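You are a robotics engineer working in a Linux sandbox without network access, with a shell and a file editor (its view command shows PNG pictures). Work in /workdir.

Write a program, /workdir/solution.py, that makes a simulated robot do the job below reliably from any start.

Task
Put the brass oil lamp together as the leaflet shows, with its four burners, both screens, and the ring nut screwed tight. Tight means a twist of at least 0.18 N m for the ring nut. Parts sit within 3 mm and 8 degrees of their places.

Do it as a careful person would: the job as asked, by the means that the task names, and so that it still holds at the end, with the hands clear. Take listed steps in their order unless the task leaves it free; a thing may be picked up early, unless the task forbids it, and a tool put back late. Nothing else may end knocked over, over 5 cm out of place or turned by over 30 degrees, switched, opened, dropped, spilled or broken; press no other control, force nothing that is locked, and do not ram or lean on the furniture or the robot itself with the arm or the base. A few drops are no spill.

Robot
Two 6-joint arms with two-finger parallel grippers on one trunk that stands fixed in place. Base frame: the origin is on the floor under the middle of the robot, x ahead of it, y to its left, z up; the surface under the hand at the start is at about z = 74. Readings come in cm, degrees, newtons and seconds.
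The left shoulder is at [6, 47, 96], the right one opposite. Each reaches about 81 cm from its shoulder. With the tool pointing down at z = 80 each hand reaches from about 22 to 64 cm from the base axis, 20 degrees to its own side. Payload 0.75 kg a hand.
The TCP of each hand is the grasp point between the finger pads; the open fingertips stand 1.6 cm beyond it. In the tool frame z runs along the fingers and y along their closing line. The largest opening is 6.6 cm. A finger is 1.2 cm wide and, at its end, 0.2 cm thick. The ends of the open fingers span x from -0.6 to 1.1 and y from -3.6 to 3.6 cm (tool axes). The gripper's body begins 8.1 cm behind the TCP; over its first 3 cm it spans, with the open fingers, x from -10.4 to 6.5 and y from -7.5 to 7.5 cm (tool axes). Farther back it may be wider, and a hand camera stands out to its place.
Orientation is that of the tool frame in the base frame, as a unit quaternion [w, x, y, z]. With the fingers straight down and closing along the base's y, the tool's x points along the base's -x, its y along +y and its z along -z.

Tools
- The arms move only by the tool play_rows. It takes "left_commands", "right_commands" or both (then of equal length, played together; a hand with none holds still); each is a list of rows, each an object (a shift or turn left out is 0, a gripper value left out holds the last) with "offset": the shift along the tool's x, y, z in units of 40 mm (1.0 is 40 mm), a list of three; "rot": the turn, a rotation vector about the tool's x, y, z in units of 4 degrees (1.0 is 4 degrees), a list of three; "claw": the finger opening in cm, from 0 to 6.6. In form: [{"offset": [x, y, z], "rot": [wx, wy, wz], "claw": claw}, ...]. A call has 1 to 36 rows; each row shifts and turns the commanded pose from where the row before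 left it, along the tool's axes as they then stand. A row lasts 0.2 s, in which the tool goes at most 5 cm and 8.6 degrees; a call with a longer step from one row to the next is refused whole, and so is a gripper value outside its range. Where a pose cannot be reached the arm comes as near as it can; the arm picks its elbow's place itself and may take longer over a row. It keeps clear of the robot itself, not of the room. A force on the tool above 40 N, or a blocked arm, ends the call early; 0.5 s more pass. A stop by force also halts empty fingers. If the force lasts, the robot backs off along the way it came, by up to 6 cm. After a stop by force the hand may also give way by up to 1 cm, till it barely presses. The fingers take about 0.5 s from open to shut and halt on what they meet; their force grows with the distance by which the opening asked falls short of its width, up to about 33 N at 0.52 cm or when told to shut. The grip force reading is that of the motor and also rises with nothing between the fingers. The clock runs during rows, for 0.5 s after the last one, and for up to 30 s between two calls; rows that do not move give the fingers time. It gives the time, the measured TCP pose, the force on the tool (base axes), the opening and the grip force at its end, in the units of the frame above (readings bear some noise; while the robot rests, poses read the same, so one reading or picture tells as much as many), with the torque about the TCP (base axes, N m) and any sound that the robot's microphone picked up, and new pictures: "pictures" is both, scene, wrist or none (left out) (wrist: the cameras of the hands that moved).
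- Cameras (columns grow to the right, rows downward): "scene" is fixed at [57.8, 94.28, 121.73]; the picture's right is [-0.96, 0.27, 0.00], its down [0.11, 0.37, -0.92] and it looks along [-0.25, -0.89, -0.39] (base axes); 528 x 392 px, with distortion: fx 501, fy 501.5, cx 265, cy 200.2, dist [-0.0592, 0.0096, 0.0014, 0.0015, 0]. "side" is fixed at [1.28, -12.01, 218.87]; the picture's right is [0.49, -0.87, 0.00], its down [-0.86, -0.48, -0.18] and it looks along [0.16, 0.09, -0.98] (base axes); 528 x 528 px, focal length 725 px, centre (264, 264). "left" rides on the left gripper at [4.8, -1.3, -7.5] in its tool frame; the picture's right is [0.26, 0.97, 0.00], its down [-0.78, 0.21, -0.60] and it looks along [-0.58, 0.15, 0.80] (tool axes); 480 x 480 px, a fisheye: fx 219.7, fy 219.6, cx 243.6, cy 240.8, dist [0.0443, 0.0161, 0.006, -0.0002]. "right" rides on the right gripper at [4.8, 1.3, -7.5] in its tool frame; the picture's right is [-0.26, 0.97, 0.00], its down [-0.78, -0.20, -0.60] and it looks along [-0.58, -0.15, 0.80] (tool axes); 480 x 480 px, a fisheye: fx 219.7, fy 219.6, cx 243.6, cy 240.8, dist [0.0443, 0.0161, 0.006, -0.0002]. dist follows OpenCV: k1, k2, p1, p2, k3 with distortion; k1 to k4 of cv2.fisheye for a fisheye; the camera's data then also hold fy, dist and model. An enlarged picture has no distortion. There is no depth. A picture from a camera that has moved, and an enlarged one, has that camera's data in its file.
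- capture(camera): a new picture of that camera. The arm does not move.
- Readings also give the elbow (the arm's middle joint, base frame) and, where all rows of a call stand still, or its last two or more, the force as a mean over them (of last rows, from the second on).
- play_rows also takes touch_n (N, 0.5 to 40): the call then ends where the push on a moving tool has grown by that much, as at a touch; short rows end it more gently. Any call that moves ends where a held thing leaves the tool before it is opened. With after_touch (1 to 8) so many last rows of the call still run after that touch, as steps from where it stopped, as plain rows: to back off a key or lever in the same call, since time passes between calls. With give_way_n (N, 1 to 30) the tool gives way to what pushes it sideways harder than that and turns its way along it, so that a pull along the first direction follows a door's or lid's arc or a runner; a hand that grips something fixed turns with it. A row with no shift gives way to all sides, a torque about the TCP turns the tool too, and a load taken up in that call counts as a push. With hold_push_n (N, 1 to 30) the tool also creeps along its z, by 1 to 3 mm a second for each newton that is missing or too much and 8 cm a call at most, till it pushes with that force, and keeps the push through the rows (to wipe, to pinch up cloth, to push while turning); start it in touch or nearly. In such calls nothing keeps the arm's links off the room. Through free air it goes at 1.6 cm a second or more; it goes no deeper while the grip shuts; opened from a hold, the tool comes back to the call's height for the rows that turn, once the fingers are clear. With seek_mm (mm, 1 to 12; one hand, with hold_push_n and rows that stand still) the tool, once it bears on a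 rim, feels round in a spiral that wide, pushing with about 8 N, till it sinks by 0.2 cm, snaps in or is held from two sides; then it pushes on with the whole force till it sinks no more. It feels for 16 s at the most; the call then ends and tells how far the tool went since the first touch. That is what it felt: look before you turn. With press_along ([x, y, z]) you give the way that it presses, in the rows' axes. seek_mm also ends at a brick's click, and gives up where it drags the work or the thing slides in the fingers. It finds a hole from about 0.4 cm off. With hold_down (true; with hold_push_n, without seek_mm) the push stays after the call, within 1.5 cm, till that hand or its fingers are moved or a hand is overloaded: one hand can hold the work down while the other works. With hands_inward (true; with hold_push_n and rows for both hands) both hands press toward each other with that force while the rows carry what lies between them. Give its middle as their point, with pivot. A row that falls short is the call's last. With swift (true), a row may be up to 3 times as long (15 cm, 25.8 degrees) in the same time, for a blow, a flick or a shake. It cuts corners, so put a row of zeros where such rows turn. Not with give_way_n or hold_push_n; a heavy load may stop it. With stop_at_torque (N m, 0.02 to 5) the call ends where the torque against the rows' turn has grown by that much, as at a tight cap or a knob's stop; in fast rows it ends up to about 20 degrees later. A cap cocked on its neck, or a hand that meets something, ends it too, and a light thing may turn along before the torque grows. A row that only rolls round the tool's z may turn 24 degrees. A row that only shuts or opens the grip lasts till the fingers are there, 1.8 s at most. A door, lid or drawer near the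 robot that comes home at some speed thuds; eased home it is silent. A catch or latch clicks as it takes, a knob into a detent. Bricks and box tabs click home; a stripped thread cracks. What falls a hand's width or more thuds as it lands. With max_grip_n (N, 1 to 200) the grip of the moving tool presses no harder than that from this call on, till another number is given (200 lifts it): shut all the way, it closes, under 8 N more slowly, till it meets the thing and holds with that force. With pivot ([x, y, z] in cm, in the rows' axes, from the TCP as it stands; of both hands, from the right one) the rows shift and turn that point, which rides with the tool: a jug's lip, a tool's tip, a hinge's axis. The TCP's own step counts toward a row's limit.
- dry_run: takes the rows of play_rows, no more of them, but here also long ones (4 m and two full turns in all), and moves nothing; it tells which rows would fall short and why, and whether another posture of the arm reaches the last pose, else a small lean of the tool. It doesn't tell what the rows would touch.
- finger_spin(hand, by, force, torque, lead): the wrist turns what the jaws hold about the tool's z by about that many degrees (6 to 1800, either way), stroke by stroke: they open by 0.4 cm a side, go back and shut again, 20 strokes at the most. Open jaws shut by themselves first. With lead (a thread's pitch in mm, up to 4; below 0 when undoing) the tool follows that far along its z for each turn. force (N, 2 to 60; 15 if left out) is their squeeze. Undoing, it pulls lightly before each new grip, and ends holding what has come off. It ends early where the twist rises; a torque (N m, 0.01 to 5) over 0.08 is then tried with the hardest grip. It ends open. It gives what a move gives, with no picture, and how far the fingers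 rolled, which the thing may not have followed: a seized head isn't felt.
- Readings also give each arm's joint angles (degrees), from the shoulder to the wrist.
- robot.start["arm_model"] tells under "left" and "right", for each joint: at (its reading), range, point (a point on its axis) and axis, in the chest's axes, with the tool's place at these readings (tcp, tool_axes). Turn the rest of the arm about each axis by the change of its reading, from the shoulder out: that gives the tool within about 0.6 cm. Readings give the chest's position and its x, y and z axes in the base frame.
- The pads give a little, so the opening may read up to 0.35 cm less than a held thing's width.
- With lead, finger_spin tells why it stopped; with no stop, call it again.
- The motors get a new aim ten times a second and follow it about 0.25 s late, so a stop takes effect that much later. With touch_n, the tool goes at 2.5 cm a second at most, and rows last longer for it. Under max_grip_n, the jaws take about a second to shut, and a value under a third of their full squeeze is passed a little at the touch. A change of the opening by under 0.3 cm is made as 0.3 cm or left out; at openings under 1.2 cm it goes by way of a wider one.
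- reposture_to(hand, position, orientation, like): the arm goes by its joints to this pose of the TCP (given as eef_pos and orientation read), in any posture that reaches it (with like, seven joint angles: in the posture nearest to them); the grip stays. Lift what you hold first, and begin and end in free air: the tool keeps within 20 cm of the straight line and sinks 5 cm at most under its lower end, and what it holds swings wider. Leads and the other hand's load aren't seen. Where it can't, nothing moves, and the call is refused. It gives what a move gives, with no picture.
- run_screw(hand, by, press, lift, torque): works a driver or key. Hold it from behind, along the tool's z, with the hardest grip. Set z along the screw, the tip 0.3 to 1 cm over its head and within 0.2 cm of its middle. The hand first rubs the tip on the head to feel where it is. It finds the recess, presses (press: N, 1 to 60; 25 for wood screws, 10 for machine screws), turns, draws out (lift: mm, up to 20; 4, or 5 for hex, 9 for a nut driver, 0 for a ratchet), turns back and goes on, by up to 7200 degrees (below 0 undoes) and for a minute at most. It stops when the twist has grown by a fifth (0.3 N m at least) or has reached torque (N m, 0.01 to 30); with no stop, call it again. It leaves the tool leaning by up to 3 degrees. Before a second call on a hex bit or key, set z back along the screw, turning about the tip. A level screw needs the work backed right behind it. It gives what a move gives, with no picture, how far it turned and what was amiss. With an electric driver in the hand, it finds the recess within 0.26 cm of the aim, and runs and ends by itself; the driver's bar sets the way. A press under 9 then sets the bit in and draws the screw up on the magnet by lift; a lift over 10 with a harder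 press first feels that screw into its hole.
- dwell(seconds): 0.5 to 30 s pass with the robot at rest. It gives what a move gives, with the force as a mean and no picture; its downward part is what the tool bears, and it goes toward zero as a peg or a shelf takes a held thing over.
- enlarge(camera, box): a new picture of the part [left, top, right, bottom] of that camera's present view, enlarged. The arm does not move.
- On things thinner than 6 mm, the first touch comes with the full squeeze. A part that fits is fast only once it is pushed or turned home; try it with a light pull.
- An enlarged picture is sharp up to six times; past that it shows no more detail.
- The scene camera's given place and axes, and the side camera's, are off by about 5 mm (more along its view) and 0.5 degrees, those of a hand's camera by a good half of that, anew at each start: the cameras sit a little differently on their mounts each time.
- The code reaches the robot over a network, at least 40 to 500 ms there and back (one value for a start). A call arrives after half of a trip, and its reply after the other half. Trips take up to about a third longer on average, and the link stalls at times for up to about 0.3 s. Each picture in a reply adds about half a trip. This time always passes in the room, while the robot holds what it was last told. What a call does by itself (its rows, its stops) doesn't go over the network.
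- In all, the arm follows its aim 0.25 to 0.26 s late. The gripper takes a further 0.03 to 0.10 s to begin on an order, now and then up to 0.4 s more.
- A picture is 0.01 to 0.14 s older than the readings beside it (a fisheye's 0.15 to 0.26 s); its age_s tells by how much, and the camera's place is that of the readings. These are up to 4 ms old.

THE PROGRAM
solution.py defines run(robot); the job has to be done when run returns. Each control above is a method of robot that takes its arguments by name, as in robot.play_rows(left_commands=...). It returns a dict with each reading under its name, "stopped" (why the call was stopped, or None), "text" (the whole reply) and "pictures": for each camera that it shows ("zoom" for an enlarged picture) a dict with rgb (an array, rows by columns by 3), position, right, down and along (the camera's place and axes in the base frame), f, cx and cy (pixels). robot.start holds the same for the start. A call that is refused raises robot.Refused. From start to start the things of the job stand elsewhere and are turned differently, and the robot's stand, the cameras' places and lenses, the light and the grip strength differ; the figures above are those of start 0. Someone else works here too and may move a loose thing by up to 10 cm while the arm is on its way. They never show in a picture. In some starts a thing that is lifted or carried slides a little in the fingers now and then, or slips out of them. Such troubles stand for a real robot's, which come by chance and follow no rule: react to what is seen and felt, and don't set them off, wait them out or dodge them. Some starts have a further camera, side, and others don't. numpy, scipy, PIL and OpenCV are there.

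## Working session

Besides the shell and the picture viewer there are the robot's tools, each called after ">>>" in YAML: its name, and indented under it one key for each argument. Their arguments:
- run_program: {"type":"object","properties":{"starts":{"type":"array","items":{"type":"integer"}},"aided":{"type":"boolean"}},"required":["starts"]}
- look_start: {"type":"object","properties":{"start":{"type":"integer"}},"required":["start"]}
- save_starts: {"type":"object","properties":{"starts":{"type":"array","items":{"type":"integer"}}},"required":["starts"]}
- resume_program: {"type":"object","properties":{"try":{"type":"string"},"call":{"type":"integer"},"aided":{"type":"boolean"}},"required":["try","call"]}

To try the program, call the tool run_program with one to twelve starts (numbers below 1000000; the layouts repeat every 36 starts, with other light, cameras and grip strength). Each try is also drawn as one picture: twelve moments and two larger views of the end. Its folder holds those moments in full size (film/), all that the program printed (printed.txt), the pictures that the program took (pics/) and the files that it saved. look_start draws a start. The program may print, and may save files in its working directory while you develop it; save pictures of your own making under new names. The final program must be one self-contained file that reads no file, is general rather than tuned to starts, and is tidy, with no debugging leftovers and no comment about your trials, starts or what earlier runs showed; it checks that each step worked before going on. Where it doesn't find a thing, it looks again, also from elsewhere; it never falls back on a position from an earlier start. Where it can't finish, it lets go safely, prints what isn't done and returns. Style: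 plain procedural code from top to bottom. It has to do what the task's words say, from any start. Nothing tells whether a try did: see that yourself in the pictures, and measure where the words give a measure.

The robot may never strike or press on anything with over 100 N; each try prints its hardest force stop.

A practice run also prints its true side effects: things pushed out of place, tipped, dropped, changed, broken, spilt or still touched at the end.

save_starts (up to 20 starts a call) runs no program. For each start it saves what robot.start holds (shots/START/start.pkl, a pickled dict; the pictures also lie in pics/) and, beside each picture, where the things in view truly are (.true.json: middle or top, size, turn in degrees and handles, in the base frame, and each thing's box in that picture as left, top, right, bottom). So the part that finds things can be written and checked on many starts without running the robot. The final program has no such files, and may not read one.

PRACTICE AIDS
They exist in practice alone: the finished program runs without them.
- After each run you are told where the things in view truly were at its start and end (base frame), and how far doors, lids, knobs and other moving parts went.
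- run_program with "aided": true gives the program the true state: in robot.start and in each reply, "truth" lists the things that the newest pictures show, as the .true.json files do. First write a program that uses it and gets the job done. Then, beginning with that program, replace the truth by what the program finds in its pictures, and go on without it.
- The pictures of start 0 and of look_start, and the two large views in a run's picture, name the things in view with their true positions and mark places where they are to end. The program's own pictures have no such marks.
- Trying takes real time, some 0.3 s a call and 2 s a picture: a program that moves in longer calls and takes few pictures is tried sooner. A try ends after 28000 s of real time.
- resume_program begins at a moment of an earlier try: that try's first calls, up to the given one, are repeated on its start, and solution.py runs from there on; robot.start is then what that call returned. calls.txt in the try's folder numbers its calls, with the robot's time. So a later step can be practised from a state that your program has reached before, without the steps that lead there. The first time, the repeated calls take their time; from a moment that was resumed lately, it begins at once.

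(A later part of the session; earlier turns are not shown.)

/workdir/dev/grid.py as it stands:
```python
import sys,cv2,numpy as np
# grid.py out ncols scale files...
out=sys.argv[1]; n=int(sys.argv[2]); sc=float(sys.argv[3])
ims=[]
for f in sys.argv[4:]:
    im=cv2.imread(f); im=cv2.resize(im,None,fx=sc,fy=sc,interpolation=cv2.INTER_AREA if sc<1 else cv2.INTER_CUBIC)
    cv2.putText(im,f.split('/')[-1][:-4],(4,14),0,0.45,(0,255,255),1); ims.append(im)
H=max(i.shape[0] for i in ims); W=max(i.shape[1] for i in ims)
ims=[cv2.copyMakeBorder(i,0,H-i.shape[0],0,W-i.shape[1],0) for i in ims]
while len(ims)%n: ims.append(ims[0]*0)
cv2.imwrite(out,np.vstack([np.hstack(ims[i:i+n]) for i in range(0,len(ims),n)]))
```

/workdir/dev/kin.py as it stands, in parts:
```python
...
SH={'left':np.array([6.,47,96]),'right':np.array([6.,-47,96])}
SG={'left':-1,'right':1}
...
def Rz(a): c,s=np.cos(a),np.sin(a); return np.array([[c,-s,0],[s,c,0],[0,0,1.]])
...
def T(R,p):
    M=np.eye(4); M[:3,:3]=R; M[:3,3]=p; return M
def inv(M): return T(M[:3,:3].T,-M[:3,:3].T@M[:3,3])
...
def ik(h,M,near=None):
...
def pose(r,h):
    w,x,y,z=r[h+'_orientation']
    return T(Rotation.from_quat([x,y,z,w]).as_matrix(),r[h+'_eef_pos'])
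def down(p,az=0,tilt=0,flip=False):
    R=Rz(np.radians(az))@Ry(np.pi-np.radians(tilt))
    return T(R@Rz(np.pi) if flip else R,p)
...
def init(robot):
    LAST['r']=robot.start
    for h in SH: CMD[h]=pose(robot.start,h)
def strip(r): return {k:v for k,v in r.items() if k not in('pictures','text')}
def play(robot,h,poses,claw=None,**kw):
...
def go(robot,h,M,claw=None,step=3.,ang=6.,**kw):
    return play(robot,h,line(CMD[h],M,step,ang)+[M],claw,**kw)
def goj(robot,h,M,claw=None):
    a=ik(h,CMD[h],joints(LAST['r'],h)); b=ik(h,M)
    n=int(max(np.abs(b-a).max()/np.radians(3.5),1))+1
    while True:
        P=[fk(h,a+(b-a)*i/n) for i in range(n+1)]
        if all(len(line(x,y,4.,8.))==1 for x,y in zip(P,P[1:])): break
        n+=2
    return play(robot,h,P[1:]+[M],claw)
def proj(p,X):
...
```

```bash
cd /workdir/runs/006_start1; head -12 printed.txt | cut -c1-420; sed -n 13,50p printed.txt; python3 /workdir/dev/grid.py /workdir/dev/g.png 3 1 look_r.png look_r_z.png look_r_z2.png look_r_z3.png look_r_z4.png look_r_z5.png look_r_z6.png closed_r.png closed_r_z.png
```

```text
look_r cap 1.0013818740844727
{'position': array([ 33.88,  30.85, 108.8 ]), 'right': array([ 0.964 ,  0.1623, -0.2105]), 'down': array([ 0.2201, -0.0433,  0.9745]), 'along': array([ 0.1491, -0.9857, -0.0775]), 'f': 219.7, 'cx': 243.6, 'cy': 240.8, 'fy': 219.6, 'dist': array([ 0.0443,  0.0161,  0.006 , -0.0002]), 'model': 'fisheye', 'age_s': 0.193}
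look_r_z [247.1408811  282.73674215] 90 0.6340816020965576 {'position': array([ 33.88,  30.85, 108.79]), 'right': array([ 0.964 ,  0.1623, -0.2105]), 'down': array([ 0.2201, -0.0433,  0.9745]), 'along': array([ 0.1491, -0.9857, -0.0775]), 'f': 498.2, 'cx': 229.7, 'cy': 123.3, 'age_s': 0.177} (480, 480, 3)
look_r_z2 [243.45054092 247.91451227] 40 0.5941102504730225 {'position': array([ 33.88,  30.86, 108.79]), 'right': array([ 0.964 ,  0.1624, -0.2105]), 'down': array([ 0.2201, -0.0433,  0.9745]), 'along': array([ 0.1492, -0.9857, -0.0775]), 'f': 1288.5, 'cx': 243.4, 'cy': 202.1, 'age_s': 0.184} (480, 480, 3)
look_r_z3 [243.45054092 247.91451227] 40 0.6640686988830566 {'position': array([ 33.85,  30.87, 108.79]), 'right': array([ 0.9639,  0.1629, -0.2106]), 'down': array([ 0.2202, -0.043 ,  0.9745]), 'along': array([ 0.1498, -0.9857, -0.0774]), 'f': 1288.5, 'cx': 243.4, 'cy': 202.1, 'age_s': 0.186} (480, 480, 3)
closed_r cap 0.7877202033996582
closed_r_z [244.58426059 229.848857  ] 60 0.5858006477355957 {'position': array([ 35.07,  -6.81, 113.69]), 'right': array([0.2563, 0.9666, 0.0025]), 'down': array([ 0.7765, -0.2074,  0.5951]), 'along': array([ 0.5758, -0.1506, -0.8036]), 'f': 832.6, 'cx': 238.2, 'cy': 288.6, 'age_s': 0.256} (480, 480, 3)
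look_r_z4 [247.1408811  282.73674215] 90 0.8434455394744873 {'position': array([ 33.82,  30.87, 108.81]), 'right': array([ 0.9638,  0.164 , -0.2103]), 'down': array([ 0.2199, -0.0426,  0.9746]), 'along': array([ 0.1509, -0.9856, -0.0771]), 'f': 498.2, 'cx': 229.7, 'cy': 123.3, 'age_s': 0.185} (480, 480, 3)
look_r_z5 [243.45054092 247.91451227] 40 0.5613746643066406 {'position': array([ 33.82,  30.87, 108.81]), 'right': array([ 0.9638,  0.1641, -0.2103]), 'down': array([ 0.2199, -0.0425,  0.9746]), 'along': array([ 0.151 , -0.9856, -0.077 ]), 'f': 1288.5, 'cx': 243.4, 'cy': 202.1, 'age_s': 0.202} (480, 480, 3)
look_r_z6 [247.1408811  282.73674215] 90 0.8947193622589111 {'position': array([ 33.79,  30.89, 108.85]), 'right': array([ 0.964 ,  0.1647, -0.2091]), 'down': array([ 0.2187, -0.0415,  0.9749]), 'along': array([ 0.1519, -0.9855, -0.076 ]), 'f': 498.2, 'cx': 229.7, 'cy': 123.3, 'age_s': 0.18} (480, 480, 3)
0 1.5 [-0.05 -0.78  0.5  -0.46  0.18  0.42] [-8.4, 6.5, -2.7] [-0.09, -0.24, -0.06]
0 0.2 [-0.13 -0.75  0.4  -0.41  0.25  0.13] [-5.5, 3.8, -0.9] [0.0, 0.11, 0.0]
0 0.1 [-0.06 -0.7   0.29 -0.48  0.32  0.19] [-6.8, 4.8, -2.0] [0.01, 0.04, 0.01]
0 -0.2 [ 0.13 -0.73  0.34 -0.42  0.18  0.18] [-5.3, 5.6, -1.3] [-0.03, 0.04, 0.0]
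0 -0.2 [ 0.26 -0.72  0.29 -0.56  0.18  0.31] [-4.3, 3.0, 1.0] [0.2, 0.17, 0.01]
0 -0.2 [ 0.34 -0.69  0.26 -0.52  0.2   0.28] [-2.9, 4.6, 0.5] [0.19, 0.19, 0.01]
0 -0.2 [ 0.27 -0.74  0.33 -0.66  0.07  0.23] [-3.1, 4.0, -1.2] [-0.04, 0.06, -0.02]
0 -0.2 [ 0.34 -0.72  0.29 -0.32  0.19  0.03] [-5.7, 6.7, -2.0] [-0.19, -0.2, -0.02]
0 -0.2 [ 0.4  -0.6   0.2  -0.59  0.31  0.29] [-2.7, 3.2, -0.1] [0.17, 0.11, 0.01]
0 -1.5 [ 0.3  -0.62  0.2  -0.58  0.27  0.08] [-0.8, 2.7, 1.9] [0.2, 0.27, -0.03]
0 1.3 [-0.06 -0.59  0.17 -0.58  0.26  0.12] [-2.3, 1.9, 1.8] [0.16, 0.05, 0.02]
1 1.5 [-0.05 -1.04  0.3  -0.35  0.09  0.13] [-3.6, 2.9, 0.6] [0.02, 0.08, -0.02]
1 0.2 [-0.05 -0.99  0.13 -0.42  0.12  0.16] [-1.4, 1.0, 2.7] [0.25, 0.26, 0.02]
1 0.1 [-0.05 -1.03  0.27 -0.41 -0.09  0.15] [-2.1, 2.0, 2.4] [0.23, 0.23, 0.01]
1 -0.2 [-0.04 -0.81  0.28 -0.42 -0.12  0.16] [-3.8, 3.0, -0.1] [-0.04, -0.04, -0.02]
1 -0.2 [-0.05 -0.56  0.19 -0.34  0.07  0.12] [-4.4, 3.1, -1.7] [-0.16, -0.23, -0.02]
1 -0.2 [-0.   -0.33  0.14 -0.44  0.19  0.22] [-2.3, 0.8, -0.8] [-0.1, -0.13, -0.02]
1 -0.2 [ 0.04 -0.1   0.12 -0.47  0.18  0.28] [-3.8, 1.8, -1.4] [-0.11, -0.26, 0.0]
1 -0.2 [ 0.09  0.09  0.12 -0.58  0.04  0.39] [1.9, -2.0, 0.9] [0.05, 0.15, 0.07]
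1 -0.2 [ 0.07  0.3   0.09 -0.42  0.1   0.28] [1.6, -0.6, -1.6] [-0.12, -0.06, 0.02]
1 -1.5 [ 0.07  0.89  0.08 -0.39  0.14  0.21] [7.5, -6.2, -1.1] [0.17, 0.03, -0.02]
1 1.3 [ 0.06 -0.4   0.04 -0.38  0.18  0.2 ] [-2.4, 2.0, -0.9] [0.01, -0.07, 0.01]
2 1.5 [ 0.04 -0.43 -0.41 -0.18 -0.02  0.12] [2.8, -2.9, 3.2] [-0.08, 0.0, 0.0]
2 0.2 [ 0.03 -0.43 -0.27 -0.06  0.07 -0.  ] [3.0, -2.9, 4.1] [0.1, 0.17, 0.02]
2 0.1 [ 0.03 -0.37 -0.38 -0.35  0.18  0.16] [1.0, -1.6, 2.7] [-0.13, -0.23, -0.02]
2 -0.2 [ 0.05 -0.41 -0.07 -0.18  0.06  0.19] [1.4, -0.3, 1.2] [-0.22, -0.11, 0.02]
2 -0.2 [ 0.03 -0.42  0.18 -0.17  0.02  0.17] [1.1, -1.2, 1.9] [0.2, 0.14, 0.01]
2 -0.2 [ 0.03 -0.42  0.36 -0.17  0.04  0.17] [-5.3, 4.3, -3.5] [-0.2, -0.21, -0.04]
2 -0.2 [ 0.03 -0.41  0.52 -0.45  0.05  0.09] [-3.1, 2.4, -1.3] [0.21, 0.1, -0.02]
2 -0.2 [ 0.05 -0.38  0.63 -0.51  0.13  0.26] [-6.0, 4.8, -4.5] [-0.03, -0.13, 0.01]
2 -0.2 [ 0.06 -0.38  0.71 -0.45  0.15  0.24] [-5.8, 4.9, -3.5] [0.04, 0.18, 0.05]
2 -1.5 [ 0.05 -0.36  0.65 -0.2   0.1   0.14] [-3.7, 2.9, -0.8] [0.26, 0.17, -0.01]
2 1.3 [ 0.11 -0.39  0.09 -0.49 -0.09  0.18] [3.5, -3.7, 4.8] [0.17, 0.09, 0.0]
3 1.5 [ 0.05 -0.39  0.13 -0.57  0.03  0.11] [0.7, 0.9, 1.3] [-0.05, 0.09, 0.03]
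3 0.2 [ 0.06 -0.39  0.17 -0.77 -0.01  0.12] [0.7, -0.5, 0.8] [0.04, 0.1, 0.07]
3 0.1 [-0.06 -0.38  0.19  0.14 -0.08 -0.54] [-0.4, 0.9, 0.6] [-0.16, -0.03, -0.01]
3 -0.2 [-0.06 -0.37  0.2   0.34 -0.1  -0.54] [-0.3, 0.6, 0.4] [-0.18, -0.03, 0.0]
3 -0.2 [-0.04 -0.39  0.18 -0.07  0.11 -0.34] [-1.6, 1.0, -2.6] [-0.13, -0.22, 0.0]
3 -0.2 [-0.04 -0.39  0.17  0.13  0.12 -0.34] [-2.6, 1.5, -1.6] [-0.18, -0.23, 0.01]
3 -0.2 [-0.04 -0.39  0.17  0.33  0.12 -0.34] [-0.2, 0.1, -0.3] [-0.08, -0.19, -0.02]
```

View /workdir/dev/g.png

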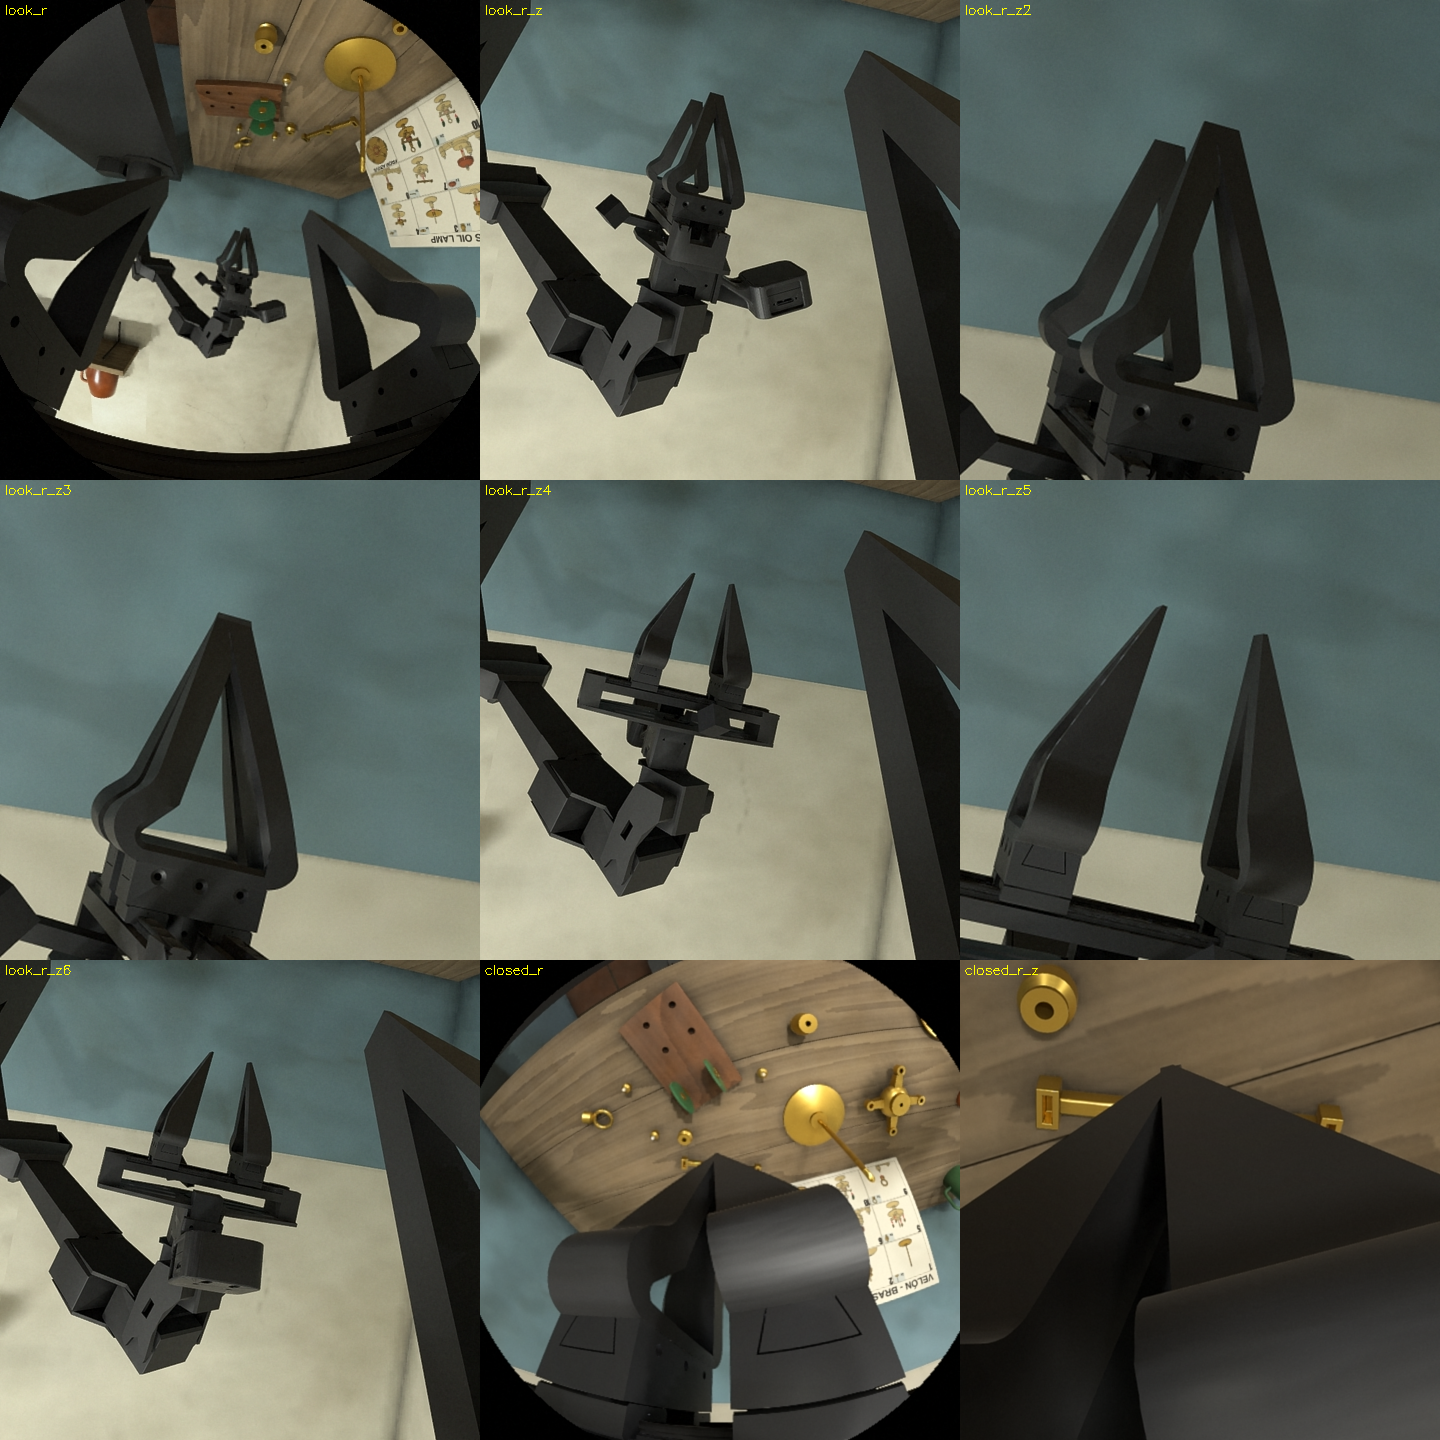

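```bash
cd /workdir; cat >> dev/kin.py <<'E'
PICS=[]
def snap(robot,cam,name,X=None,rad=None):
    if X is None: r=robot.capture(camera=cam); p=r['pictures'][cam]
    else:
        p0=dict(robot.start['pictures'][cam])
        if cam in SH:
            C=pose(LAST['r'],cam)@inv(pose(robot.start,cam))@T(np.c_[p0['right'],p0['down'],p0['along']],p0['position'])
            p0.update(right=C[:3,0],down=C[:3,1],along=C[:3,2],position=C[:3,3])
        u=proj(p0,X)[0]; hh=max(40,rad*p0['f']/np.linalg.norm(X-p0['position'])); H,W=p0['rgb'].shape[:2]
        hv=hh*H/W
        u=np.clip(u,[hh,hv],[W-hh,H-hv])
        r=robot.enlarge(camera=cam,box=[int(u[0]-hh),int(u[1]-hv),int(u[0]+hh),int(u[1]+hv)]); p=r['pictures']['zoom']
    p=dict(p); p.update(name=name,cam=cam,read=strip(LAST['r']),truth=r.get('truth')); PICS.append(p)
    cv2.imwrite(name+'.png',p['rgb'][...,::-1]); return p
def done(): pickle.dump((LOG,PICS),open('log.pkl','wb'))
def az_of(h,p): return np.degrees(np.arctan2(p[1]-SH[h][1],p[0]-SH[h][0]))
E
cat > dev/e2.py <<'E'
def run(robot):
    init(robot)
    cur=None; k=0
    goj(robot,'left',down([25,35,108],-20,0)); goj(robot,'right',down([25,-35,108],20,0))
    for t in sorted(robot.start['truth'],key=lambda t:-t['centre'][1]):
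        if t['name'] in('leaflet','burner holder'): continue
        c=np.array(t['centre']); h='left' if c[1]>0 else 'right'; n='%02d_'%k+t['name'].split()[-1]; k+=1
        size=max(t['size'])
        if t['name']=='lamp foot': c[2]=75; size=12
        d=max(13,size*1.3); az=az_of(h,c)
        for j,tilt in enumerate((25,-30)):
            M=down(c,az,tilt) if tilt>0 else down(c,az,15,True)
            v=M[:3,:3]@np.array([-4.8,1.3*-SG[h],7.5]); v/=np.linalg.norm(v)
            M[:3,3]=c-v*(d-9)
            if t['name']=='lamp foot' and j: continue
            if ik(h,M) is None or abs(ik(h,M)[5])>3.0:
                M[:3,:3]=M[:3,:3]@Rz(.3)
                if ik(h,M) is None: continue
            U=M.copy(); U[2,3]+=10
            if ik(h,U) is None: continue
            goj(robot,h,U); go(robot,h,M); play(robot,h,[M])
            snap(robot,h,n+'_%d'%j,c,size*.6+.8)
            if t['name']=='lamp foot':
                c2=np.array(t['centre'])+[0,0,9.5]
                go(robot,h,U); M=down(c2,az,55); M[:3,3]-=M[:3,:3]@np.array([-4.8,1.3*-SG[h],7.5])*.4
                goj(robot,h,M); play(robot,h,[M]); snap(robot,h,n+'_tip',c2,2.2); U=M.copy(); U[2,3]+=5
            go(robot,h,U)
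        goj(robot,h,down([25,-35*SG[h],108],20*SG[h],0))
    done()
E
cat dev/kin.py dev/e2.py > solution.py
```

```text
(no output)
```

>>> run_program:
  starts: [5]
  aided: true

```text
start 5: the program ran to its end; ended at 501 s after 181 calls; force stops 0; side effects: none; picture: runs/007_start5/film.png
truly, at the start (base frame, cm): lamp foot middle [47.2, 4.6, 84.5], turned 54.0 degrees; baluster stem middle [37.9, 17.3, 76.2], turned -149.0 degrees; drip dish middle [39.8, 42.3, 75.2], turned 105.0 degrees; oil font middle [59.5, 22.4, 76.1], turned -83.0 degrees; wick burner middle [49.7, -5.2, 74.8], turned -180.0 degrees; wick burner middle [31.2, -24.5, 75.6], turned 97.0 degrees; wick burner middle [35.4, -4.5, 75.6], turned -9.0 degrees; wick burner middle [54.6, -33.7, 75.6], turned -89.0 degrees; copper lid middle [61.4, 37.2, 74.9], turned -92.0 degrees; screen bracket middle [50.1, -26.1, 74.7], turned 163.0 degrees; ball spacer middle [30.3, -12.0, 75.4], turned 0.0 degrees; green screen middle [48.5, -11.5, 78.2], turned -90.0 degrees; green screen middle [48.5, -17.5, 78.2], turned -90.0 degrees; ring nut middle [32.9, 7.3, 74.9], turned 69.0 degrees; burner holder middle [42.8, -14.2, 74.8], turned -90.0 degrees
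truly, at the end (base frame, cm): lamp foot middle [47.2, 4.6, 84.5], turned 54.0 degrees; baluster stem middle [37.9, 17.3, 76.2], turned -149.0 degrees; drip dish middle [39.8, 42.3, 75.2], turned 105.0 degrees; oil font middle [59.5, 22.4, 76.1], turned -83.0 degrees; wick burner middle [49.7, -5.2, 74.8], turned -180.0 degrees; wick burner middle [31.2, -24.5, 75.6], turned 97.0 degrees; wick burner middle [35.4, -4.5, 75.6], turned -9.0 degrees; wick burner middle [54.6, -33.7, 75.6], turned -89.0 degrees; copper lid middle [61.4, 37.2, 74.9], turned -92.0 degrees; screen bracket middle [50.1, -26.1, 74.7], turned 163.0 degrees; ball spacer middle [30.3, -12.0, 75.4], turned 0.0 degrees; green screen middle [48.0, -13.0, 78.2], turned -93.0 degrees; green screen middle [47.8, -18.8, 78.3], turned -93.0 degrees; ring nut middle [32.9, 7.3, 74.9], turned 69.0 degrees; burner holder middle [42.2, -15.0, 74.8], turned -93.0 degrees
```

```bash
cd /workdir/runs/007_start5; ls *.png | tr '\n' ' '; python3 /workdir/dev/grid.py /workdir/dev/g.png 4 1 $(ls 0[0-5]*.png); python3 /workdir/dev/grid.py /workdir/dev/g2.png 4 1 $(ls 0[6-9]*.png 10*.png 12*.png)
```

```text
00_dish_0.png 00_dish_1.png 01_lid_0.png 01_lid_1.png 02_font_0.png 02_font_1.png 03_stem_0.png 03_stem_1.png 04_nut_0.png 04_nut_1.png 05_foot_0.png 05_foot_tip.png 06_burner_0.png 06_burner_1.png 07_burner_0.png 07_burner_1.png 08_screen_0.png 08_screen_1.png 09_spacer_0.png 09_spacer_1.png 10_screen_0.png 10_screen_1.png 11_burner_0.png 11_burner_1.png 12_bracket_0.png 12_bracket_1.png 13_burner_0.png 13_burner_1.png film.png 
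```

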